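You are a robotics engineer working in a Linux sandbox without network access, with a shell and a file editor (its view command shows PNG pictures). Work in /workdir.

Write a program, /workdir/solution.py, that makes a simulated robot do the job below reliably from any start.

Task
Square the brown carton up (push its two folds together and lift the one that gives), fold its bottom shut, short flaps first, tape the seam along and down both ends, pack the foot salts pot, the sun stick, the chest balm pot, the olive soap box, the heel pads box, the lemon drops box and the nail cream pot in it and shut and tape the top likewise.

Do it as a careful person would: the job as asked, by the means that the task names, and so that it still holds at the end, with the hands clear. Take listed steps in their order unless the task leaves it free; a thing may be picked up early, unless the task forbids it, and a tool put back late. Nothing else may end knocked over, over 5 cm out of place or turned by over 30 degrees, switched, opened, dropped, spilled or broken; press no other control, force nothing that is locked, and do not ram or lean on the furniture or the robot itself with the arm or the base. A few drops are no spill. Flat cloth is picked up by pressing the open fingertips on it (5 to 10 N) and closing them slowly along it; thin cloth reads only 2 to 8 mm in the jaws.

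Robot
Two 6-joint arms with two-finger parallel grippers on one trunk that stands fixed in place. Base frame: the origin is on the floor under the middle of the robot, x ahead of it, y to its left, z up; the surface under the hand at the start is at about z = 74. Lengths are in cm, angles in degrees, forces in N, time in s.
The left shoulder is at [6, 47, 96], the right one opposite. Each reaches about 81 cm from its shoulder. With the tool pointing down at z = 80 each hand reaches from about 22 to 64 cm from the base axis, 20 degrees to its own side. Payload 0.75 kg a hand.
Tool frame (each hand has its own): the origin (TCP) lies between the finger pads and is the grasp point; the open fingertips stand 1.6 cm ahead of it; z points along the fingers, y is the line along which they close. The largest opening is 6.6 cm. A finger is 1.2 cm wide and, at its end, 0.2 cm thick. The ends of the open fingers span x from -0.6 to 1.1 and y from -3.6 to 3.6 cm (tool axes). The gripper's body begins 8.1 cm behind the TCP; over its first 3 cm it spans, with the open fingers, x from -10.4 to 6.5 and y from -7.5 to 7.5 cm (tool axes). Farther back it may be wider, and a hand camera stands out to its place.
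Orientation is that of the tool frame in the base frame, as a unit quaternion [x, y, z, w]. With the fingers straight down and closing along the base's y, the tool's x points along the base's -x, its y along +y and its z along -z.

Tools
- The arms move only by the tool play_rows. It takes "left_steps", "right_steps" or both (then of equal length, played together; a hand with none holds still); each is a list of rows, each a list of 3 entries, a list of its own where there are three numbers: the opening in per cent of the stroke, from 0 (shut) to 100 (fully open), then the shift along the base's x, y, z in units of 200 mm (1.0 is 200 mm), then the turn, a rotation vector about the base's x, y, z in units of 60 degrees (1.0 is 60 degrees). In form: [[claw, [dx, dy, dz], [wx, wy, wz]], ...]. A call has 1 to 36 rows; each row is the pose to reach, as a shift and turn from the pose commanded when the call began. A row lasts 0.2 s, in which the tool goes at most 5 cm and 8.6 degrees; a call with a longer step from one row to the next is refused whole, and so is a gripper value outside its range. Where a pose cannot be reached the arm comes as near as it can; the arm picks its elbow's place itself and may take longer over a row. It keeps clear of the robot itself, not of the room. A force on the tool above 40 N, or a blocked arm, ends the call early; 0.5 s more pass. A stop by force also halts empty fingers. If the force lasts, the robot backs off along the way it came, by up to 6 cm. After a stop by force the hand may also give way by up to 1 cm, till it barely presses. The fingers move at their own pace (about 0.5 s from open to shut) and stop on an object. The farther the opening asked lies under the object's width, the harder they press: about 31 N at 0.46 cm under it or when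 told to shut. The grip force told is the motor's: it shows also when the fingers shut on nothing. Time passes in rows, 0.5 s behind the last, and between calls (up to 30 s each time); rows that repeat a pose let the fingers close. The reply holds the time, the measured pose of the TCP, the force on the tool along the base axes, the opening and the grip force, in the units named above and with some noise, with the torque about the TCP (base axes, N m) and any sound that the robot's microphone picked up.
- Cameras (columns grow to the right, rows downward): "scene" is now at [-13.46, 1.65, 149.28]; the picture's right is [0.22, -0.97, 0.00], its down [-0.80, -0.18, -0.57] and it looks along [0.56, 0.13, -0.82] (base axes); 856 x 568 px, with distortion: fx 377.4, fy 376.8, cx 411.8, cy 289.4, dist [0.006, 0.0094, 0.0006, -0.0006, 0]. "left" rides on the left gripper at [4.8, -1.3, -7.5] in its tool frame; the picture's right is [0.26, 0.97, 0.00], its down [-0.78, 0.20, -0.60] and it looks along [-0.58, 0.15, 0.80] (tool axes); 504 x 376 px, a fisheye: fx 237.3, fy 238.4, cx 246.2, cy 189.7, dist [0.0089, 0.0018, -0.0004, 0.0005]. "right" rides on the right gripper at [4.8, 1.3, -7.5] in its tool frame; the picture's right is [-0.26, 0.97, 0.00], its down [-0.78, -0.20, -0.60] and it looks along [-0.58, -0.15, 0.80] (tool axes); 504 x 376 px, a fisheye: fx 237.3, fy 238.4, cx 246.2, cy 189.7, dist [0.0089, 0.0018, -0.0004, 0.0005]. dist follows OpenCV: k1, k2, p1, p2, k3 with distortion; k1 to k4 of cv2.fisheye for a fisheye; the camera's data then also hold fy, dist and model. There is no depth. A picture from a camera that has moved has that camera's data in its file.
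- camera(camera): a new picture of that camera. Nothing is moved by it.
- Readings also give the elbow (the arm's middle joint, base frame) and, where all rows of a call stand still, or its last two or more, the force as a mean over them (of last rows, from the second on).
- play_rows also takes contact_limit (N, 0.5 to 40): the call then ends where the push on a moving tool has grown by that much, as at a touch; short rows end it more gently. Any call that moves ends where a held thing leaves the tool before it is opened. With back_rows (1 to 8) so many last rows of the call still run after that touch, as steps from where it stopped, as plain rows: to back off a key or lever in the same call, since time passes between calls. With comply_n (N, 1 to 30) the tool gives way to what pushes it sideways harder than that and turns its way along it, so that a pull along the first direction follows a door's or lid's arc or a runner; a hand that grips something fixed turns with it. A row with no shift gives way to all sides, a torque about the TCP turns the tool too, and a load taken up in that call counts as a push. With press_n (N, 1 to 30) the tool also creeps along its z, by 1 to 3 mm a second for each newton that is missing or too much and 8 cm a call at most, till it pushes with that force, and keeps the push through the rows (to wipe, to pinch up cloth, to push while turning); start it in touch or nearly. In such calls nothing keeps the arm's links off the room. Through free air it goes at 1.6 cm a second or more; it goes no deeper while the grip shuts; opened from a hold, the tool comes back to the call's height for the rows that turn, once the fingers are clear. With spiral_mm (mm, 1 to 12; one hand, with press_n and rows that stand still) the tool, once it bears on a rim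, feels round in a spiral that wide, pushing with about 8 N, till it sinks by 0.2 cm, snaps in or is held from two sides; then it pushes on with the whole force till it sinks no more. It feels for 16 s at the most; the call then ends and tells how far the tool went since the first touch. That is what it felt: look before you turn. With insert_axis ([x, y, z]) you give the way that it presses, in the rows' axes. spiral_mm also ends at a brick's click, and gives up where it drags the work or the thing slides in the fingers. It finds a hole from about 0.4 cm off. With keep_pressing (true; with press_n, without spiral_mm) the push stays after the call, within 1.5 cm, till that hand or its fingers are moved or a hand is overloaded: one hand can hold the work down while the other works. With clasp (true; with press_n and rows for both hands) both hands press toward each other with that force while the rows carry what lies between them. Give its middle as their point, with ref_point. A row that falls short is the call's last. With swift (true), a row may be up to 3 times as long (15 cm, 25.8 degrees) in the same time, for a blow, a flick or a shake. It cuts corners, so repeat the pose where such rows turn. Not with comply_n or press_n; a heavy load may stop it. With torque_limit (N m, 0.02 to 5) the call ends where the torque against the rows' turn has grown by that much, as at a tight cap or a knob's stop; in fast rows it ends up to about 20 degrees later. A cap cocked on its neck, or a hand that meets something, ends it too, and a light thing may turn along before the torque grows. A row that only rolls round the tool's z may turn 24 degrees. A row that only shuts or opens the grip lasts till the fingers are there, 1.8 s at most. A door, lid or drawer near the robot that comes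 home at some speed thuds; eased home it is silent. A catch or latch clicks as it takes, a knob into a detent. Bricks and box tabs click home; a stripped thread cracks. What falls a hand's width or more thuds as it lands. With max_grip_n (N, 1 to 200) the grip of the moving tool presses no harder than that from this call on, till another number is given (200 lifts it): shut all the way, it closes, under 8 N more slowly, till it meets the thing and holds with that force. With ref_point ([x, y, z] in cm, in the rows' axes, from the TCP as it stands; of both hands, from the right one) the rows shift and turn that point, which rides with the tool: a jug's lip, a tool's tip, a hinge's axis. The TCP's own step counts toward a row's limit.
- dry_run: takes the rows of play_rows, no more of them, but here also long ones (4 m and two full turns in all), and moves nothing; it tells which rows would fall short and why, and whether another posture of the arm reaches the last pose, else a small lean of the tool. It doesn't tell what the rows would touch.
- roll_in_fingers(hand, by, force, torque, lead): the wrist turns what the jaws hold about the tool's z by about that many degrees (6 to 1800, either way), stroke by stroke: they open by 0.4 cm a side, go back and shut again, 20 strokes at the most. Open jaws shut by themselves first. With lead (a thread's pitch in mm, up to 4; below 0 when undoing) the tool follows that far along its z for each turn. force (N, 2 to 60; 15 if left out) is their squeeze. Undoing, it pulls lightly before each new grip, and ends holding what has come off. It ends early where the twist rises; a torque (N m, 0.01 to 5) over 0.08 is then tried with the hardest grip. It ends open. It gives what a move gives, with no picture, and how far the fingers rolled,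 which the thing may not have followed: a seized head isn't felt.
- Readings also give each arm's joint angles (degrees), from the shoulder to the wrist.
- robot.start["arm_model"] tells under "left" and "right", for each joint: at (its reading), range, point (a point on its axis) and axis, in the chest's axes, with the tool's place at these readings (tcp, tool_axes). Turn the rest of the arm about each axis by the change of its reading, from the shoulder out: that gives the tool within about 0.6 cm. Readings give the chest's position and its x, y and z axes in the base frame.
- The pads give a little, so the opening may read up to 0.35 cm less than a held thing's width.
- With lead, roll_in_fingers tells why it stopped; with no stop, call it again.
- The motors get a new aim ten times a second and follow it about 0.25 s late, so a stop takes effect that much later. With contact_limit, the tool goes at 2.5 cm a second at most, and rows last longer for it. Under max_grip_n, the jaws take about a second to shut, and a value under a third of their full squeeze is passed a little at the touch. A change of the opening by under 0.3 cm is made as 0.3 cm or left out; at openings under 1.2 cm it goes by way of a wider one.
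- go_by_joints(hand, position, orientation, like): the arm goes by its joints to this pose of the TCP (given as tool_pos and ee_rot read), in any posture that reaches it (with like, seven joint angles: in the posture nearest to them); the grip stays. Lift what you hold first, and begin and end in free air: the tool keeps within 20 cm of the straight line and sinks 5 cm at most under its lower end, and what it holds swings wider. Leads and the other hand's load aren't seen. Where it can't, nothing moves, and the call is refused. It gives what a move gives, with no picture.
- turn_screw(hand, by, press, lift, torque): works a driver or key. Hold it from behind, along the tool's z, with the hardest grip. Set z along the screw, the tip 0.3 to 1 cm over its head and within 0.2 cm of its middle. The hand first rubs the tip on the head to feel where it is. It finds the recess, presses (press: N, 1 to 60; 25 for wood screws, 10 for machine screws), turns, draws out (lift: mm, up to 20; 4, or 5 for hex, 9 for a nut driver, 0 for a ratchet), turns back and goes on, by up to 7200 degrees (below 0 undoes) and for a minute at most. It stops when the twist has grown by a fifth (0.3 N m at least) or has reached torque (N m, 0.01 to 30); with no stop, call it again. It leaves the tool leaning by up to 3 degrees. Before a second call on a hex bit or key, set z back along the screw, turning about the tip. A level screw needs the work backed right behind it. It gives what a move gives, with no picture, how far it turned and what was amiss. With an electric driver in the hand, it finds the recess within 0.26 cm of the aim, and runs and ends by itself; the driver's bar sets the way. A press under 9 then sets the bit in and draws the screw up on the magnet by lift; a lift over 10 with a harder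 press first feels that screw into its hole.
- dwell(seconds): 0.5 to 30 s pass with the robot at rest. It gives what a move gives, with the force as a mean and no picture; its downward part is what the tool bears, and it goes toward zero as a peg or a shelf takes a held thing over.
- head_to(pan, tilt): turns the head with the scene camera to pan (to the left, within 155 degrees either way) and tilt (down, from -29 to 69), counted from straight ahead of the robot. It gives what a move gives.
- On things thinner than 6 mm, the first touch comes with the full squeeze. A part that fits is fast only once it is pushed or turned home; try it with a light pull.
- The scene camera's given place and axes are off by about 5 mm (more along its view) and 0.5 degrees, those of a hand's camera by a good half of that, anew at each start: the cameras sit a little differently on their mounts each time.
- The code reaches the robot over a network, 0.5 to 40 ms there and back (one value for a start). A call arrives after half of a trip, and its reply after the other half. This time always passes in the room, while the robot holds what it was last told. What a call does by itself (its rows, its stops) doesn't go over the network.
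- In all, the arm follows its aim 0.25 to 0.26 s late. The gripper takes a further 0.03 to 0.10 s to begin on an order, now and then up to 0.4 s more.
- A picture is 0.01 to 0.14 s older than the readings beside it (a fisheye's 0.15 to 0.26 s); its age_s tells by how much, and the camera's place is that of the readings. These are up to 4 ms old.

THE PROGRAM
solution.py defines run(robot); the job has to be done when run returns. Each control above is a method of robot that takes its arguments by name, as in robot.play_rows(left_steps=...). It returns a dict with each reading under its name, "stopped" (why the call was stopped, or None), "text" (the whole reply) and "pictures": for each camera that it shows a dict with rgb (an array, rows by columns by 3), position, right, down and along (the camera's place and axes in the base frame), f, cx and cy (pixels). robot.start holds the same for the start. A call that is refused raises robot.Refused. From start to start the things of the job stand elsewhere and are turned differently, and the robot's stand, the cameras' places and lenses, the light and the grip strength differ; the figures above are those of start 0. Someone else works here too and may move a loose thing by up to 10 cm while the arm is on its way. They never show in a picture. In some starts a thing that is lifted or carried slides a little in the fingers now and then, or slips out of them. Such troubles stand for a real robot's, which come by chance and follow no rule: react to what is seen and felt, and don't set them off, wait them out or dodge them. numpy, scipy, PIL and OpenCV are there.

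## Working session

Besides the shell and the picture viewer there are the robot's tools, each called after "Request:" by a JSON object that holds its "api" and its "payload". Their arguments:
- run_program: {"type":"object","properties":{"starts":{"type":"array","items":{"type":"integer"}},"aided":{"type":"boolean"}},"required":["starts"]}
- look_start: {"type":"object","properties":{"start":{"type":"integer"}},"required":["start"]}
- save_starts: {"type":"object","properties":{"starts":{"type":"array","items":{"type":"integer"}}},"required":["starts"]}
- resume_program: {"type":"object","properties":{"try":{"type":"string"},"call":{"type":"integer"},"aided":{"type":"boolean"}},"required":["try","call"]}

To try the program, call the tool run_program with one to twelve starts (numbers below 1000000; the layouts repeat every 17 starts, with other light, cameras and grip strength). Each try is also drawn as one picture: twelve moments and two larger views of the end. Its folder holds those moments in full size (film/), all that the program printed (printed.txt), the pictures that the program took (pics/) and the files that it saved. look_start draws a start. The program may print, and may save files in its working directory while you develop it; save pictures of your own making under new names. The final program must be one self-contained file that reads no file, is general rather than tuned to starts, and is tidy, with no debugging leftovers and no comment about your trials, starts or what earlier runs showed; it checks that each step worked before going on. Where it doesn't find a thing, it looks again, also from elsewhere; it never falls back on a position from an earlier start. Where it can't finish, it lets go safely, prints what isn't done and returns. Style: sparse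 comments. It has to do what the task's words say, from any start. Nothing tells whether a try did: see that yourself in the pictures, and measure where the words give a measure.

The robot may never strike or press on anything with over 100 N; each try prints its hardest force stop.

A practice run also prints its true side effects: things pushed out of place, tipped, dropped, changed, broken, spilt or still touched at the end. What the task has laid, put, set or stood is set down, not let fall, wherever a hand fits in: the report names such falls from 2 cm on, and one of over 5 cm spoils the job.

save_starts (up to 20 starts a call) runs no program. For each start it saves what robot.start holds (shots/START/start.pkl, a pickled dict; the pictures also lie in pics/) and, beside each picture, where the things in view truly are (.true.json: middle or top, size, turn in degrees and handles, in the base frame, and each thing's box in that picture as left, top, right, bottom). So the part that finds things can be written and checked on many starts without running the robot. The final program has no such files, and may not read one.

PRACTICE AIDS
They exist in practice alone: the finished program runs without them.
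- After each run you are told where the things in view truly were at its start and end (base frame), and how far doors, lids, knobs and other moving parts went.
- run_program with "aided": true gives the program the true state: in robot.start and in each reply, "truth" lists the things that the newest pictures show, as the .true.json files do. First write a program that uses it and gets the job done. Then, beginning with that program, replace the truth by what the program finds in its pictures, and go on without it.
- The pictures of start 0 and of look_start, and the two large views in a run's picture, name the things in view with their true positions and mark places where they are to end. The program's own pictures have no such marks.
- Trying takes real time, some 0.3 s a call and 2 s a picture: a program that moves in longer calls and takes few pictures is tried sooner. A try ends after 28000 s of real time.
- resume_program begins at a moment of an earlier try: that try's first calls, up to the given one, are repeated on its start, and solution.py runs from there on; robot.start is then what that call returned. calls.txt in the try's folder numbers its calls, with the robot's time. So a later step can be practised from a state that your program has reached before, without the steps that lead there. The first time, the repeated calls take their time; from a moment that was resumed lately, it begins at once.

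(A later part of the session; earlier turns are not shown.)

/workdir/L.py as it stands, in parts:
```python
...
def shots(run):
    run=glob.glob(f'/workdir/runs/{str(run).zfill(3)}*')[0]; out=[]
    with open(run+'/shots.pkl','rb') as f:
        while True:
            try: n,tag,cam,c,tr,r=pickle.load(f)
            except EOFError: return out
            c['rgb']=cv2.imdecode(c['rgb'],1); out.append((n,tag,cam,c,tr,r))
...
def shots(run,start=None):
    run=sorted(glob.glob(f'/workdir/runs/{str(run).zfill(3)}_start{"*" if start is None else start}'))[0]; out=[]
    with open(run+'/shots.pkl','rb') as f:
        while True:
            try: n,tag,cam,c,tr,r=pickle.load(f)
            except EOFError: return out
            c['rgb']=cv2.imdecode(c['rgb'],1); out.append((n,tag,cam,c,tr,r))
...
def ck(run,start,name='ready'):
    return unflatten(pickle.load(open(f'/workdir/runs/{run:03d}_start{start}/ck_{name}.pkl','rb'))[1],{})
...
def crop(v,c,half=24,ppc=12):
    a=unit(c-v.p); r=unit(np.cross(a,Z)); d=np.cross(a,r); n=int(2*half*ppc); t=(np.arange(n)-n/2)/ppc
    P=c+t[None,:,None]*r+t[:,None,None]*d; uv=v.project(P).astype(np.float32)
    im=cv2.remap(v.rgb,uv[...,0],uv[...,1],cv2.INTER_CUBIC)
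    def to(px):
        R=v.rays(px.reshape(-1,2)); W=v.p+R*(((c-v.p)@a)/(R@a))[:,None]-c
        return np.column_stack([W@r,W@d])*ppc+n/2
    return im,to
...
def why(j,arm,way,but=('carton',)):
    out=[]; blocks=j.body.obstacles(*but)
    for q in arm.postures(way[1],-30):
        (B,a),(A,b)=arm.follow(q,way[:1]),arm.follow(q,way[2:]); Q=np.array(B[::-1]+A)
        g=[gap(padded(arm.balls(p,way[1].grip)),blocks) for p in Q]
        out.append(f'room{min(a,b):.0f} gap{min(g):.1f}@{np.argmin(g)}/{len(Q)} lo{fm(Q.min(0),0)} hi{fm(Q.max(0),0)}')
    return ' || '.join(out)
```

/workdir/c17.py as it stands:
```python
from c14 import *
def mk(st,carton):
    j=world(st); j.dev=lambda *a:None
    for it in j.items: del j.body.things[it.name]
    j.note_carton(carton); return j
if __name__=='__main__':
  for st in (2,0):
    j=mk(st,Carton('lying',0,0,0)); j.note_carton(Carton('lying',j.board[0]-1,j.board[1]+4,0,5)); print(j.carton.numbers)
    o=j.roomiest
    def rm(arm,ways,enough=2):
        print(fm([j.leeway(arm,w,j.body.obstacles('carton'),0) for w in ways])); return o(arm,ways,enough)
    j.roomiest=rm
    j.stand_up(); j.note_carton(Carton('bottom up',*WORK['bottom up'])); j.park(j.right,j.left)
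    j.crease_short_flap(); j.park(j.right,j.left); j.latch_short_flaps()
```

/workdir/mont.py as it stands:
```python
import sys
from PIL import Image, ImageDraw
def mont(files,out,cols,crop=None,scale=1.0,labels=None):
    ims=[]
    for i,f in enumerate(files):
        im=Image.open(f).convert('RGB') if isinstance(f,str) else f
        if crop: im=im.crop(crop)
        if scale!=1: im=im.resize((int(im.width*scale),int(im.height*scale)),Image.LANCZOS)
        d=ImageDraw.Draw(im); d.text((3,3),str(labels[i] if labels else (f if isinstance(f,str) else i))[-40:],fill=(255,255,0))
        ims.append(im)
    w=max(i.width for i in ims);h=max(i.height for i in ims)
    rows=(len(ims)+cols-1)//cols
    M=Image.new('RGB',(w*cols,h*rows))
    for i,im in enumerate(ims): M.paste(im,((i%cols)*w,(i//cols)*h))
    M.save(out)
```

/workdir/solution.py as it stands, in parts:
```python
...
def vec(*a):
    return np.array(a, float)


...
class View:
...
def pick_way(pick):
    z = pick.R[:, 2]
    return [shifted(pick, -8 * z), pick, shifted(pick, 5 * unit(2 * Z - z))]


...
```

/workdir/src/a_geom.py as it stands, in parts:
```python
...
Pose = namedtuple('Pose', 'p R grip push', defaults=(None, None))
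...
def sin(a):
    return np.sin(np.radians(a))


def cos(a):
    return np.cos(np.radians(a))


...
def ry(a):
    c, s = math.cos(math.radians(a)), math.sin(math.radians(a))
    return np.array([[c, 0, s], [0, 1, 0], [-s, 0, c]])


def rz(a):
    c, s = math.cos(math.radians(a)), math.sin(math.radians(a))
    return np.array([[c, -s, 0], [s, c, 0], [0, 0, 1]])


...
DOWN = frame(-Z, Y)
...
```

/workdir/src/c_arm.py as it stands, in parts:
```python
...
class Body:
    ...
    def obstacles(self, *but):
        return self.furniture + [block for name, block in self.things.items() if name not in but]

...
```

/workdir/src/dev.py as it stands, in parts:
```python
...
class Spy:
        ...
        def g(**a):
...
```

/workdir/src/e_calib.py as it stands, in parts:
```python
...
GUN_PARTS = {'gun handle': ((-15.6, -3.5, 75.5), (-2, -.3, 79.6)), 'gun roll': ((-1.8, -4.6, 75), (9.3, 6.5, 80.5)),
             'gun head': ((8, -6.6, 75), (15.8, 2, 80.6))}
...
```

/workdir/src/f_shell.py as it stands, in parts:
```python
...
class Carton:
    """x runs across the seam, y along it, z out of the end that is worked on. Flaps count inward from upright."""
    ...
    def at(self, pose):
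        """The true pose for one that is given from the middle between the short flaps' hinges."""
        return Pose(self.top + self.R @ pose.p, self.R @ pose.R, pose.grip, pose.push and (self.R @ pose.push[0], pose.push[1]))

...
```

```bash
cd /workdir && grep -l "189" runs/0[0-4]*/solution.py | head; for r in 038 039; do d=$(ls -d runs/${r}_*); echo "== $d"; awk '/^def run/{p=1} p' $d/solution.py | cut -c1-250; cut -c1-250 $d/printed.txt | tail -n 8; done; python -c "
from L import *
j=ck(74,2,'shut'); print(j.gun)
S=shots(52,3); print([(s[0],s[2]) for s in S])
s=[s for s in S if s[2]=='scene']
ims=[Image.fromarray(crop(View(x[3]),vec(40,-12,97),24,10)[0]) for x in s if x[0] in (208,210,222,229,237,246)]
mont(ims,'v/a.png',3)
"
```

```text
runs/037_start3/solution.py
runs/043_start3/solution.py
runs/044_start3/solution.py
runs/045_start3/solution.py
runs/046_start3/solution.py
runs/047_start3/solution.py
runs/048_start3/solution.py
== runs/038_start3
def run(robot):
    b=Bot(robot); b.grip={'left':68,'right':0}; b.pic('scene')
    c,n=A(37.45,-9.65,92.2),unit(A(-.85,.53,0)); m=np.cross(n,Z)
    o,G=guntrue(b,-1); p,R=b.pose('right'); po,Ro=G.T@(p-o),G.T@R; print(po,Ro)
    F=lambda h,*a: flat(c,n,h,*a)
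    b.go(left=[F('left',6,0,1,4.5),F('left',6,.3,-2.5,3)],v=.7,hold=3); b.pic('scene'); say(b,'hold')
    def T(s,dz,l,q=0): G=gunframe(n,l); return (c+s*n+q*m+dz*Z+G@po,G@Ro,0)
    def rep(tag):
        b.pic('scene'); b.pic('left'); s=''
        if 'red tape gun' in truth(b):
            o,G=guntrue(b,-1); B=np.column_stack([n,m,Z]); s=f'roller {(o-c)@B} u {G[:,0]@B}'
        say(b,tag); print('   ',s,b.last['text'][:0],[k for k in truth(b) if 'tape' in k])
    chk('right',[T(-16,-4,0),T(-12,2,0),T(0,1,15)])
    b.go(right=jway(b,'right',T(-19,4,0))+[T(-16,-4,0)],v=3); rep('near')
    b.go(right=[T(-11.5,-4,0)],v=.5,hold=3); rep('touch'); print(b.last['text'][:600])
    b.go(right=[T(-11.5,1,0)],v=.5,hold=1); rep('up')
    b.go(right=[T(-11,1.2,3),T(-9,.5,8),T(-6,.5,12)],v=.5,hold=1); rep('top'); print(b.last['text'][:600])
    b.go(right=[T(0,.5,15)],v=.5,hold=1); rep('mid')
taken
[up] t337.0 l:d(-1.1,-1.4,3.5) F(-6,5,32) o3.4 r:d(1.1,-0.3,-1.6) F(2,0,-10) o2.2 | a=88 bb=90 fb=74 lb=90 rb=90 C[34.0, -14.8, 87.5] y-32.0 t91
    roller [-12.19  -1.4   -0.47] u [ 0.01 -0.09 -1.  ]  ['red tape gun']
[top] t342.0 l:d(-1.1,-1.4,3.5) F(-7,6,31) o3.4 r:d(1.8,-1.0,0.1) F(12,4,2) o2.3 | a=88 bb=90 fb=74 lb=90 rb=90 C[34.0, -14.8, 87.5] y-32.0 t91
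    roller [-8.41 -1.98  0.62] u [-0.27 -0.11 -0.96]  ['red tape gun']
taken
[mid] t345.8 l:d(-1.0,-1.4,3.5) F(-6,5,31) o3.4 r:d(0.9,0.1,-0.0) F(6,7,0) o2.1 | a=88 bb=90 fb=74 lb=90 rb=90 C[34.0, -14.8, 87.5] y-32.0 t91
    roller [ 0.01 -6.62  2.04] u [-0.24 -0.39 -0.89]  ['red tape gun']
== runs/039_start3
def run(robot):
    b=Bot(robot); b.grip={'left':68,'right':0}; b.pic('scene')
    o,G=guntrue(b,-1); p,R=b.pose('right'); po,Ro=G.T@(p-o),G.T@R
    b.go(left=[(b.cmd['left'][0]+7*Z,None,70)],v=1); b.last={**b.last,**robot.head_to(pan=-8,tilt=48)}; b.pic('scene'); say(b,'lifted')
    c,n=tbox(b); m=np.cross(n,Z); print(c,n)
    F=lambda h,*a: flat(c,n,h,*a)
    b.go(left=[F('left',6,0,7,4.5)],hold=2); b.pic('left'); say(b,'over')
    b.go(left=[F('left',6,0,-2,4.5)],v=.7,hold=3); b.pic('scene'); b.pic('left'); say(b,'hold')
    c,n=tbox(b); m=np.cross(n,Z); print(c,n)
    def T(s,dz,l,q=0): G=gunframe(n,l); return (c+s*n+q*m+dz*Z+G@po,G@Ro,0)
    def rep(tag):
        b.pic('scene'); b.pic('left'); s=''
        if 'red tape gun' in truth(b):
            o,G=guntrue(b,-1); B=np.column_stack([n,m,Z]); s=f'roller {(o-c)@B} u {G[:,0]@B}'
        say(b,tag); print('   ',s,b.last['text'][:60],[k for k in truth(b) if 'tape' in k])
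    q=1.2
    b.go(right=jway(b,'right',T(-19,4,0,q))+[T(-16,-3,0,q)],v=3)
    b.go(right=[T(-10.5,-3,0,q)],v=.5,hold=3); rep('touch')
    b.go(right=[T(-10.5,2,0,q)],v=.5,hold=1); rep('up')
    b.go(right=[T(-10,3,3,q),T(-8,1.5,8,q),T(-6,1,12,q)],v=.5,hold=1); rep('top')
    b.go(right=[T(0,1,15,q)],v=.5,hold=1); rep('mid')
[touch] t339.6 l:d(-0.1,-0.6,2.8) F(-7,7,32) o4.5 r:d(1.6,-0.9,-1.3) F(16,4,-2) o2.2 | a=87 bb=90 fb=79 lb=90 rb=90 C[34.6, -13.4, 87.5] y-34.0 t90
    roller [-12.33  -0.38  -4.24] u [-0.01 -0.09 -1.  ] taken ['red tape gun']
[up] t342.4 l:d(-0.0,-0.7,2.8) F(-6,7,31) o4.5 r:d(1.5,-0.9,-1.9) F(3,-1,-10) o2.2 | a=87 bb=90 fb=79 lb=90 rb=90 C[34.6, -13.4, 87.5] y-34.0 t90
    roller [-12.13  -0.56   0.28] u [-0.01 -0.1  -0.99] taken ['red tape gun']
[top] t347.0 l:d(-0.0,-0.7,2.8) F(-6,6,30) o4.5 r:d(2.1,-1.1,0.1) F(13,5,4) o2.3 | a=87 bb=90 fb=79 lb=90 rb=90 C[34.6, -13.4, 87.5] y-34.0 t90
    roller [-8.82  0.22  1.05] u [-0.27 -0.07 -0.96] taken ['red tape gun']
[mid] t350.8 l:d(-0.0,-0.7,2.7) F(-6,6,31) o4.5 r:d(0.4,0.4,0.8) F(3,5,4) o2.4 | a=87 bb=90 fb=80 lb=90 rb=90 C[34.5, -13.4, 87.5] y-35.0 t90
    roller [-0.33  0.28  1.73] u [-0.32 -0.07 -0.95] taken ['red tape gun']
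[ 38.73 -45.35  -0.35]
[(1, 'scene'), (208, 'scene'), (210, 'scene'), (212, 'scene'), (214, 'scene'), (216, 'scene'), (220, 'scene'), (222, 'scene'), (224, 'scene'), (226, 'scene'), (229, 'scene'), (231, 'scene'), (233, 'scene'), (235, 'scene'), (237, 'scene'), (239, 'scene'), (241, 'scene'), (244, 'scene'), (246, 'scene'), (248, 'scene'), (250, 'scene'), (252, 'scene'), (254, 'scene'), (256, 'scene'), (257, 'left'), (270, 'right'), (271, 'scene'), (272, 'left')]
```

View /workdir/v/a.png

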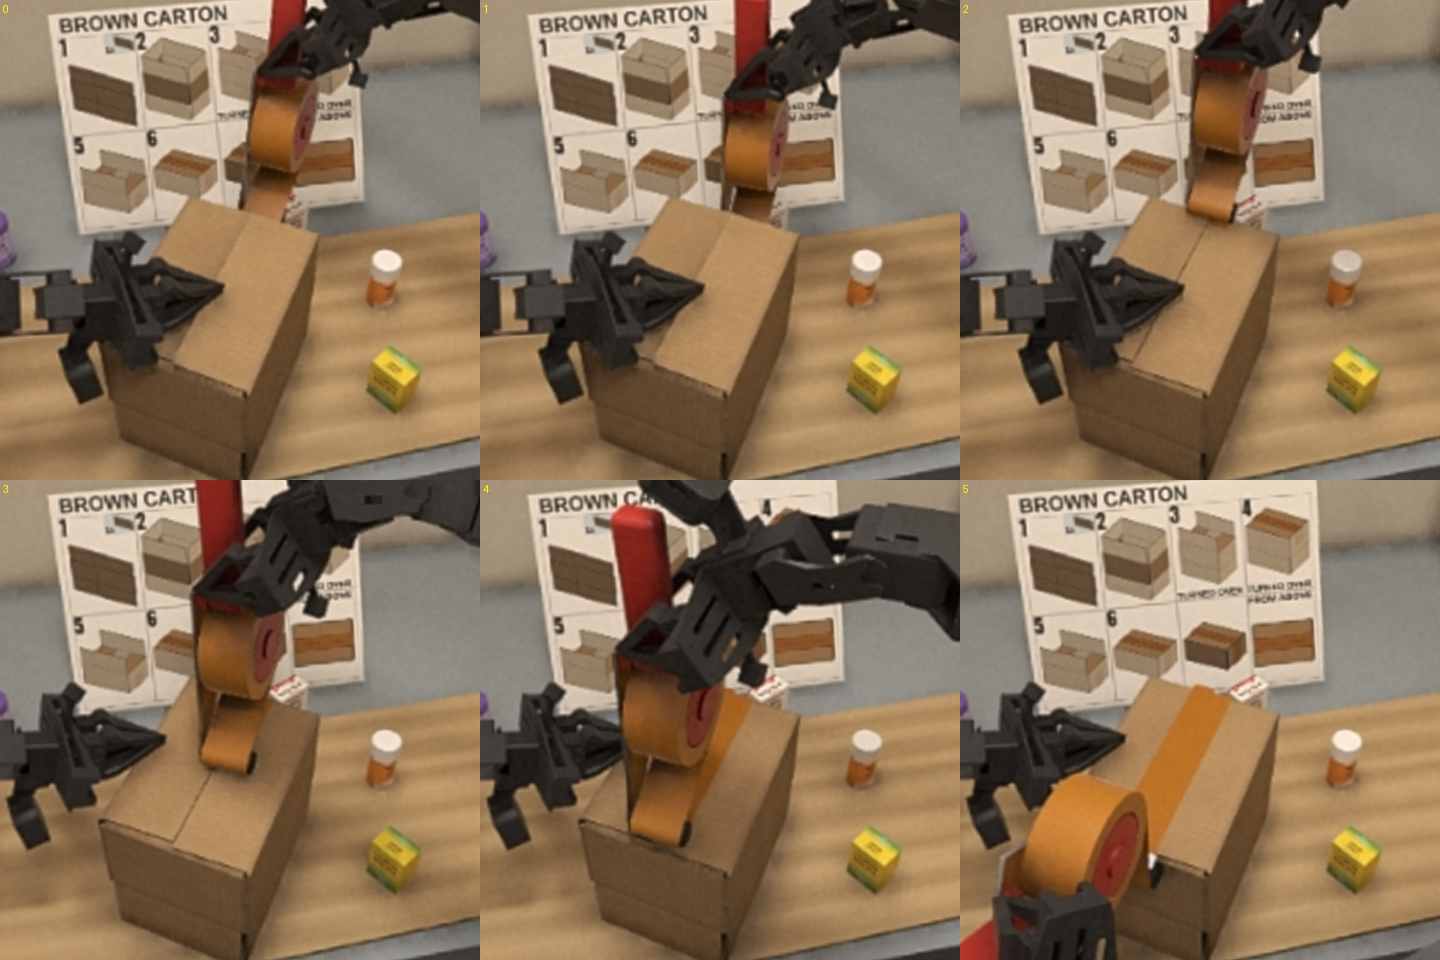

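```bash
cd /workdir && d=runs/037_start3; awk '/^def run/{p=1} p' $d/solution.py | cut -c1-250; cut -c1-250 $d/printed.txt | tail -n 8; ls v | head -80; python -c "
from L import *
S=shots(52,3)
mont([Image.fromarray(s[3]['rgb']).resize((756,564),Image.BICUBIC) for s in S if s[0] in (270,257)],'v/a.png',2)
"
```

```text
def run(robot):
    b=Bot(robot); b.grip={'left':75,'right':100}
    b.go(left=[(b.cmd['left'][0]+4*Z,None,100)],v=2); b.pic('scene')
    c,n=tbox(b); m=np.cross(n,Z); print(c,n)
    F=lambda h,*a: flat(c,n,h,*a)
    b.go(left=[F('left',6,0,9.5,6.6)],v=2)
    for ph in ([(6,0,6.5,6.6),(6,0,4,6.6),(6,0,2,5)],[(6,0,-1.5,4.5)]):
        b.go(left=[F('left',*a) for a in ph],v=.8,hold=2); b.pic('scene'); say(b,ph[-1])
    b.pic('left'); print(tbox(b))
    for s in (-1,1): print(ik('right',A(39.3,-47.6,77),Rz(180+9*s)@DOWN))
    R=Rz(189)@DOWN if ik('right',A(39.3,-47.6,77),Rz(189)@DOWN)[5]<0 else Rz(171)@DOWN
    g=A(39.3,-47.6,77)
    b.go(right=jway(b,'right',(g+14*Z,R,90)),v=4,w=8); b.pic('right')
    b.go(right=[(g,R,90)],v=2)
    e=b.pose('right')[0]-b.cmd['right'][0]; b.go(right=[(g-e*0.8,R,90)],v=2); b.pic('right')
    b.go(right=[(None,None,0)],hold=4); gunsay(b,'shut')
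    b.go(right=[(g+8*Z,R,0)],v=1,hold=3); b.pic('scene'); gunsay(b,'lift')
    b.go(right=[(g+26*Z,R,0)],v=2,hold=3); b.pic('scene'); gunsay(b,'lift'); b.pic('right')
[(6, 0, 2, 5)] t298.1 l:d(-0.6,-0.4,1.6) F(-1,-3,7) o5.0 r:d(-0.1,0.0,-0.0) F(4,-1,2) o6.6 | a=88 bb=74 fb=53 lb=89 rb=89 C[33.1, -16.0, 89.0] y-32.0 t96
[(6, 0, -1.5, 4.5)] t300.1 l:d(-0.8,-0.9,2.4) F(-3,-4,13) o4.5 r:d(-0.1,0.0,-0.0) F(4,-0,2) o6.6 | a=88 bb=90 fb=72 lb=90 rb=90 C[33.0, -16.1, 87.5] y-32.0 t91
(array([37.45, -9.65, 92.2 ]), array([-0.85,  0.53,  0.  ]))
[  -1.03   21.26  124.5     0.     34.24 -172.03]
[ -1.03  21.26 124.5    0.    34.24 169.97]
[shut] t314.4 d(-0.1,0.1,0.2) F(-3,-0,5) M(0.08,-0.21,0.10) o2.30 g32 {'name': 'red tape gun', 'centre': [43.6, -45.9, 77.8], 'size': [30.7, 12.5, 5.8], 'yaw': -1.0, 'tilt': 0, 'foot_top_z': [74.9, 80.7], 'handles': [[34.2, -47.4, 77.8]]}
[lift] t317.3 d(-1.0,0.1,-1.1) F(0,0,-10) M(-0.10,-0.11,-0.02) o2.18 g33 {'name': 'red tape gun', 'centre': [43.1, -46.5, 83.0], 'size': [30.7, 12.5, 5.8], 'yaw': -8.0, 'tilt': 22, 'foot_top_z': [74.4, 91.7], 'handles': [[34.3, -46.9, 86.6]]}
[lift] t320.2 d(-0.4,0.0,-1.3) F(2,0,-10) M(-0.07,0.05,0.00) o2.18 g33 {'name': 'red tape gun', 'centre': [43.7, -46.7, 99.5], 'size': [30.7, 12.5, 5.8], 'yaw': -9.0, 'tilt': 39, 'foot_top_z': [87.6, 111.5], 'handles': [[36.2, -47.2, 105.4]]}
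a.png
b.png
c.png
```

View /workdir/v/a.png

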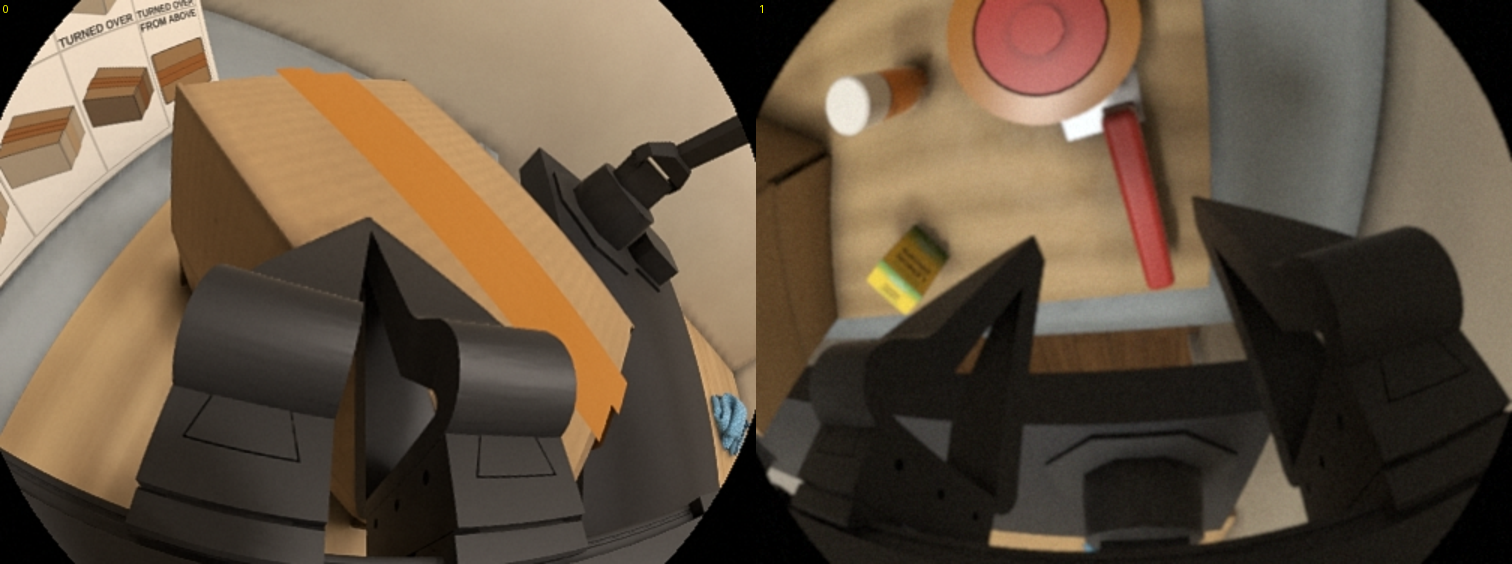

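```bash
cd /workdir && cat > c19.py <<'E'
from fake import *
import c17
ROLLER=vec(14.15,-5,77.8)
def hold(tilt,flip,x=-4.3):
    R=ry(-tilt)@rz(180*flip)@DOWN
    return Pose(vec(x,-1.85,77.8)-ROLLER,R,0)
def gunpose(y,z,lean,H,x=0):
    u=-(Z*cos(lean)+Y*sin(lean)); v=Z*sin(lean)-Y*cos(lean); G=np.column_stack([u,v,np.cross(u,v)])
    return Pose(vec(x,y,z)+G@H.p,G@H.R,0)
if __name__=='__main__':
  for tilt in (0,20,35,50):
   for flip in (1,0):
    H=hold(tilt,flip); print('tilt',tilt,'flip',flip,H.R[:,0],H.R[:,2])
    j=c17.mk(2,Carton('bottom up',36,-8,46)); B=j.body.obstacles('carton',*GUN_PARTS); g=j.gun
    P=Pose(vec(*g[:2],0)+rz(g[2])@(H.p+ROLLER),rz(g[2])@H.R,4.5)
    print('  pick',why(j,j.right,pick_way(P),('carton',*GUN_PARTS)))
    for st,pl in (('bottom up',(36,-9,46)),('upright',(41,-8,46))):
        c=Carton(st,*pl); way=[c.at(gunpose(*s,H)) for s in ((-16,-4,-30),(-12.8,-4,-30),(-12.8,0,-30),(-11,2,0),(10,2,0),(13,2,60),(13,-5,60),(20,-4,45))]
        print('  ',st[0],why(j,j.right,way,('carton',*GUN_PARTS)))
E
OMP_NUM_THREADS=1 python c19.py
```

```text
tilt 0 flip 1 [ 1. -0.  0.] [ 0.  0. -1.]
  pick room-4 gap1.3@3/7 lo(-1,2,130,0,31,179) hi(-1,15,133,0,48,179) || room-5 gap1.3@3/7 lo(-1,2,130,-180,-48,-1) hi(-1,15,133,-180,-31,-1)
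   b room-99 gap15.5@0/11 lo(7,-8,116,129,28,-171) hi(41,17,126,170,55,-112) || room30 gap8.3@24/27 lo(7,-8,92,-51,-60,-112) hi(98,30,126,68,-27,68)
   u room-99 gap7.5@0/12 lo(7,7,105,133,41,-176) hi(43,34,124,175,59,-120) || room29 gap0.8@24/27 lo(7,7,92,-47,-61,-98) hi(91,41,124,57,-41,60)
tilt 0 flip 0 [-1.  0.  0.] [ 0.  0. -1.]
  pick room39 gap1.3@3/7 lo(-1,2,130,0,31,-1) hi(-1,15,133,0,48,-1) || room-5 gap1.3@3/7 lo(-1,2,130,-180,-48,179) hi(-1,15,133,-180,-31,179)
   b room-99 gap15.5@0/11 lo(7,-8,116,129,28,9) hi(41,17,126,170,55,68) || room-99 gap15.5@0/11 lo(7,-8,116,-51,-55,-171) hi(41,17,126,-10,-28,-112)
   u room-99 gap7.5@0/12 lo(7,7,105,133,41,4) hi(43,34,124,175,59,60) || room-99 gap7.5@0/12 lo(7,7,105,-47,-59,-176) hi(43,34,124,-5,-41,-120)
tilt 20 flip 1 [ 0.94 -0.    0.34] [ 0.34  0.   -0.94]
  pick room-3 gap1.1@3/7 lo(-1,-12,148,1,2,169) hi(-1,10,150,10,21,178) || room-4 gap1.1@3/7 lo(-1,-12,148,-179,-21,-11) hi(-1,10,150,-170,-2,-2)
   b room-8 gap9.9@24/27 lo(4,-11,75,-91,7,-85) hi(100,35,114,96,68,76) || room-99 gap15.5@0/11 lo(4,-11,105,-147,-49,95) hi(41,15,114,-84,-8,146)
   u room-99 gap7.5@0/12 lo(5,2,95,97,8,-160) hi(43,31,115,159,49,-87) || room2 gap2.4@24/27 lo(5,2,78,-83,-63,-124) hi(94,44,115,90,-8,93)
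tilt 20 flip 0 [-0.94  0.   -0.34] [ 0.34  0.   -0.94]
  pick room28 gap1.2@3/7 lo(-1,-12,148,1,2,-11) hi(-1,10,150,10,21,-2) || room-4 gap1.2@3/7 lo(-1,-12,148,-179,-21,169) hi(-1,10,150,-170,-2,178)
   b room-99 gap15.5@0/11 lo(4,-11,105,33,8,95) hi(41,15,114,96,49,146) || room-99 gap15.5@0/11 lo(4,-11,105,-147,-49,-85) hi(41,15,114,-84,-8,-34)
   u room-99 gap7.5@0/12 lo(5,2,95,97,8,20) hi(43,31,115,159,49,93) || room-99 gap7.5@0/12 lo(5,2,95,-83,-49,-160) hi(43,31,115,-21,-8,-87)
tilt 35 flip 1 [ 0.82 -0.    0.57] [ 0.57  0.   -0.82]
  pick room-3 gap-2.6@3/7 lo(-2,-15,157,168,4,0) hi(-1,14,165,178,26,11) || room-5 gap-2.6@3/7 lo(-2,-15,157,-12,-26,-180) hi(-1,14,165,-2,-4,-169)
   b room28 gap11.1@24/27 lo(4,-8,54,-76,31,-60) hi(100,42,102,68,82,48) || room-99 gap15.5@0/11 lo(4,-8,92,-173,-56,120) hi(42,18,102,-112,-31,172)
   u room21 gap3.6@24/27 lo(5,3,61,-80,18,-69) hi(95,49,105,74,74,57) || room-99 gap7.5@0/12 lo(5,3,84,-173,-53,111) hi(43,32,105,-106,-18,171)
tilt 35 flip 0 [-0.82  0.   -0.57] [ 0.57  0.   -0.82]
  pick room-5 gap1.3@3/7 lo(-2,-15,157,168,4,-180) hi(-1,14,165,178,26,-169) || room13 gap1.3@3/7 lo(-2,-15,157,-12,-26,0) hi(-1,14,165,-2,-4,11)
   b room-99 gap15.5@0/11 lo(4,-8,92,7,31,120) hi(42,18,102,68,56,172) || room-99 gap15.5@0/11 lo(4,-8,92,-173,-56,-60) hi(42,18,102,-112,-31,-8)
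   u room-99 gap7.5@0/12 lo(5,3,84,7,18,111) hi(43,32,105,74,53,171) || room-99 gap7.5@0/12 lo(5,3,84,-173,-53,-69) hi(43,32,105,-106,-18,-9)
tilt 50 flip 1 [ 0.64 -0.    0.77] [ 0.77  0.   -0.64]
  pick room-4 gap-5.5@2/7 lo(-3,2,163,177,43,-0) hi(-1,26,177,179,59,0) || room-99 gap-5.5@1/5 lo(-2,13,163,-2,-59,180) hi(-1,26,172,-1,-52,180)
   b room-99 gap12.1@24/26 lo(5,-1,22,-69,54,-44) hi(99,56,87,50,102,34) || room-99 gap15.1@0/11 lo(5,-1,77,-177,-71,136) hi(42,23,87,-130,-54,175)
   u room11 gap4.6@24/27 lo(6,8,29,-67,42,-48) hi(94,59,91,52,92,39) || room-99 gap7.5@0/12 lo(6,8,68,-178,-66,132) hi(43,37,91,-128,-42,176)
tilt 50 flip 0 [-0.64  0.   -0.77] [ 0.77  0.   -0.64]
  pick room-99 gap-1.7@0/5 lo(-2,13,163,178,52,180) hi(-1,26,172,179,59,180) || room1 gap-3.7@0/7 lo(-3,2,163,-3,-59,-0) hi(-1,26,177,-1,-43,0)
   b room-99 gap15.1@0/11 lo(5,-1,77,3,54,136) hi(42,23,87,50,71,175) || room-99 gap15.1@0/11 lo(5,-1,77,-177,-71,-44) hi(42,23,87,-130,-54,-5)
   u room-99 gap7.5@0/12 lo(6,8,68,2,42,132) hi(43,37,91,52,66,176) || room-99 gap7.5@0/12 lo(6,8,68,-178,-66,-48) hi(43,37,91,-128,-42,-4)
```

```bash
cd /workdir && ls && wc -l src/*.py && cat src/a_geom.py src/b_space.py
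```

```text
L.py
c1.py
c10.py
c11.py
c12.py
c13.py
c14.py
c15.py
c16.py
c17.py
c18.py
c19.py
c2.py
c3.py
c4.py
c5.py
c6.py
c7.py
c8.py
c9.py
cal62.pkl
cal62b.pkl
e2.py
fake.py
lib0.py
mk2.py
mont.py
old
pics
runs
shots
solution.py
src
start0
t1.py
tools.py
v
   88 src/a_geom.py
  168 src/b_space.py
  305 src/c_arm.py
   87 src/d_fit.py
   70 src/dev.py
  128 src/e_calib.py
  193 src/f_items.py
  129 src/f_shell.py
  129 src/g_bench.py
  170 src/h_goods.py
  203 src/i_fold.py
    6 src/j_job.py
 1676 total
"""Squares up, folds, tapes, packs and seals a carton with two soft arms. Units: cm, degrees, N."""
import functools
import itertools
import math
from collections import namedtuple

import cv2
import numpy as np
from scipy.optimize import least_squares
from scipy.spatial.distance import cdist
from scipy.spatial.transform import Rotation

SIDE = {'left': 1, 'right': -1}
X, Y, Z = np.eye(3)
Pose = namedtuple('Pose', 'p R grip push', defaults=(None, None))


class Failed(Exception):
    pass


# ---------------------------------------------------------------- geometry

def vec(*a):
    return np.array(a, float)


def unit(v):
    return np.asarray(v, float) / np.linalg.norm(v)


def sin(a):
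    return np.sin(np.radians(a))


def cos(a):
    return np.cos(np.radians(a))


def atan(y, x):
    return np.degrees(np.arctan2(y, x))


def wrap(a, period=360):
    return (a + period / 2) % period - period / 2


def turn(rotvec):
    return Rotation.from_rotvec(np.radians(rotvec)).as_matrix()


def turn_of(R):
    return np.degrees(Rotation.from_matrix(R).as_rotvec())


def rx(a):
    c, s = math.cos(math.radians(a)), math.sin(math.radians(a))
    return np.array([[1, 0, 0], [0, c, -s], [0, s, c]])


def ry(a):
    c, s = math.cos(math.radians(a)), math.sin(math.radians(a))
    return np.array([[c, 0, s], [0, 1, 0], [-s, 0, c]])


def rz(a):
    c, s = math.cos(math.radians(a)), math.sin(math.radians(a))
    return np.array([[c, -s, 0], [s, c, 0], [0, 0, 1]])


def frame(z, y):
    z = unit(z)
    y = unit(y - z * (y @ z))
    return np.column_stack([np.cross(y, z), y, z])


DOWN = frame(-Z, Y)
TIP = 1.6


def tip_at(point, R, grip=None, push=None):
    return Pose(np.asarray(point, float) - TIP * R[:, 2], R, grip, push)


def shifted(pose, by):
    return pose._replace(p=pose.p + by)




# ---------------------------------------------------------------- clearance

TABLE, BOARD = 74.0, 74.9
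Block = namedtuple('Block', 'centre axes half')
CUBE = np.array(list(itertools.product((-1, 1), repeat=3)))
PALM = np.array([(x, y, -9.6, 1.5) for x in (-1, 1) for y in np.linspace(-5.8, 5.8, 6)] +
                [(3, 0, -9.6, 1.6), (5.1, 0, -8.4, 1.9), (-5, 0, -13.5, 1.6), (-8.4, 0, -12, 2.5), (-10, 0, -13.3, 2.5),
                 (0, 0, -13, 3.2), (0, 0, -16.5, 3.4), (0, 0, -20, 3.8)])
FINGERS = np.array([(x * (.5 + .13 * d), y * (.1 + .2 * d), TIP - d, .1 + .2 * d)
                    for d in (.1, 1, 2, 3.2, 4.6, 6.4) for y in (1, -1) for x in (1, -1)])


def between_corners(low, high):
    return Block((vec(*low) + high) / 2, np.eye(3), (vec(*high) - low) / 2)


def furniture(middle):
    """Table, platform, the arms' feet and the booth's walls, for a booth round that y."""
    return [between_corners(*corners) for corners in (
        ((-50, -99, 0), (120, 99, TABLE)), ((-50, -99, 0), (18.8, 99, 83.3)),
        ((0, 40, 0), (13, 54, 99)), ((0, -54, 0), (13, -40, 99)),
        ((-50, middle + 62.5, 0), (120, 150, 200)), ((-50, -150, 0), (120, middle - 62.5, 200)))]


def hand_balls(pose, grip, fingers=True):
    """The hand as balls, each a row of its middle and radius."""
    balls = np.vstack([PALM, FINGERS + np.outer(np.sign(FINGERS[:, 1]), (0, grip / 2, 0, 0))]) if fingers else PALM
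    return carried(balls, pose)


def carried(balls, pose):
    return np.column_stack([pose.p + balls[:, :3] @ pose.R.T, balls[:, 3]])


def padded(balls):
    """All but the fingers keep some more distance."""
    return balls + np.outer(balls[:, 3] > 1.45, (0, 0, 0, .7))


def gap(balls, blocks):
    if not blocks:
        return np.inf
    centre, axes, half = map(np.array, zip(*blocks))
    d = np.abs((balls[:, :3] - centre[:, None]) @ axes) - half[:, None]
    return (np.sqrt((np.maximum(d, 0) ** 2).sum(2)) + np.minimum(d.max(2), 0) - balls[:, 3]).min()


def gap_between(a, b):
    return (cdist(a[:, :3], b[:, :3]) - a[:, 3:] - b[:, 3]).min()


def route(free, a, b):
    """Joint postures from a to b between which the arm is free, or None."""
    def clear(u, v):
        n = math.ceil(np.abs(v - u).max() / 2.5) + 1
        return all(free(u + (v - u) * i / n) for i in sorted(range(1, n), key=lambda i: -(i & -i)))

    def length(*way):
        return np.linalg.norm(np.diff([a, *way, b], axis=0) * (2, 2, 2, 1, 1, .5), axis=1).sum()

    if clear(a, b):
        return [b]
    rng = np.random.default_rng(0)
    spread = rng.uniform(6, 35, (500, 1)) * (1, 1, 1, 1.3, 1.3, 1.5)
    vias = a + (b - a) * rng.uniform(-.1, 1.1, (500, 1)).clip(0, 1) + rng.normal(0, spread)
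    from_a, to_b = [], []
    for via in sorted(filter(free, vias), key=length):
        first, second = clear(a, via), clear(via, b)
        if first and second:
            return [via, b]
        from_a += [via] * first
        to_b += [via] * second
        if min(len(from_a), len(to_b)) > 15:
            break
    for u, v in sorted(itertools.product(from_a[:20], to_b[:20]), key=lambda pair: length(*pair)):
        if clear(u, v):
            return [u, v, b]
    return None


# ---------------------------------------------------------------- cameras

UNSEEN = .4


def lens(side):
    """A hand camera's place and axes (right, down, along) in the tool frame."""
    k = SIDE[side]
    return vec(4.8, -1.3 * k, -7.5), upright(np.column_stack([(.26 * k, .97, 0), (-.78, .2 * k, -.6), (-.58, .15 * k, .8)]))


def upright(axes):
    u, _, v = np.linalg.svd(axes)
    return u @ v


def disc(radius):
    return cv2.getStructuringElement(cv2.MORPH_ELLIPSE, (2 * radius + 1,) * 2)


class View:
    def __init__(self, picture, wood=None):
        self.rgb, self.wood, self.hues = picture['rgb'], wood, {}
        self.p = vec(*picture['position'])
        self.R = upright(np.column_stack([picture[k] for k in ('right', 'down', 'along')]))
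        self.focal = vec(picture['f'], picture['fy'])
        self.middle = vec(picture['cx'], picture['cy'])
        self.dist = vec(*picture['dist'])
        self.fisheye = picture['model'] == 'fisheye'
        level = np.log(cv2.GaussianBlur(self.rgb.astype(np.float32), (0, 0), .7) + 12)
        red, green, blue = np.moveaxis(level, -1, 0)
        self.tone = np.dstack([level.mean(2), 2 * (red - green), 1.5 * (green - blue)])
        dark = self.rgb.max(2) < .36 * np.percentile(self.rgb.max(2), 90)
        self.clear = 1 - cv2.dilate(cv2.morphologyEx(dark.astype(np.uint8), cv2.MORPH_OPEN, disc(5)), disc(3))

    def slopes(self):
        dx, dy = (cv2.Sobel(self.tone, cv2.CV_32F, *order, scale=1 / 8) * self.clear[..., None] for order in ((1, 0), (0, 1)))
        return np.dstack([(dx * dx).sum(2), (dx * dy).sum(2), (dy * dy).sum(2)])

    def shares(self):
        return hue_maps(self, self.wood)

    def hue(self, names):
        """How far each pixel has one of these hues; where something else is in front, that is left open."""
        if names not in self.hues:
            share = sum(self.shares[name] for name in names) + UNSEEN * sum(self.shares[name] for name in GAUDY - set(names))
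            self.hues[names] = np.where(self.clear, share, np.float32(UNSEEN))
        return self.hues[names]

    def hide(self, *blocks):
        for block in blocks:
            corners = block.centre + (CUBE * block.half) @ block.axes.T
            if ((corners - self.p) @ self.R[:, 2] > 1).all():
                cv2.fillConvexPoly(self.clear, cv2.convexHull(self.project(corners).astype(np.int32)), 0)

    def nudged(self, error):
        return self.p + error[:3], turn(error[3:]) @ self.R

    def project(self, points, eye=None):
        p, R = eye or (self.p, self.R)
        x, y, z = np.moveaxis((np.asarray(points, float) - p) @ R, -1, 0)
        k = self.dist
        if self.fisheye:
            r = np.hypot(x, y) + 1e-9
            t = np.arctan2(r, z)
            s = t * (1 + t ** 2 * (k[0] + t ** 2 * (k[1] + t ** 2 * (k[2] + t ** 2 * k[3])))) / r
            u, v = x * s, y * s
        else:
            x, y = x / np.maximum(z, 1e-3), y / np.maximum(z, 1e-3)
            r2 = np.minimum(x * x + y * y, 4)
            s = 1 + r2 * (k[0] + r2 * (k[1] + r2 * k[4]))
            u = x * s + 2 * k[2] * x * y + k[3] * (r2 + 2 * x * x)
            v = y * s + k[2] * (r2 + 2 * y * y) + 2 * k[3] * x * y
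        return np.stack([u, v], -1) * self.focal + self.middle

    def rays(self, pixels):
        K = np.array([[self.focal[0], 0, self.middle[0]], [0, self.focal[1], self.middle[1]], [0, 0, 1]])
        undo = cv2.fisheye.undistortPoints if self.fisheye else cv2.undistortPoints
        flat = undo(np.asarray(pixels, float).reshape(-1, 1, 2), K, self.dist)[:, 0]
        return np.column_stack([flat, np.ones(len(flat))]) @ self.R.T

    def on_level(self, pixels, z):
        d = self.rays(pixels)
        return self.p + d * ((z - self.p[2]) / d[:, 2:])
```

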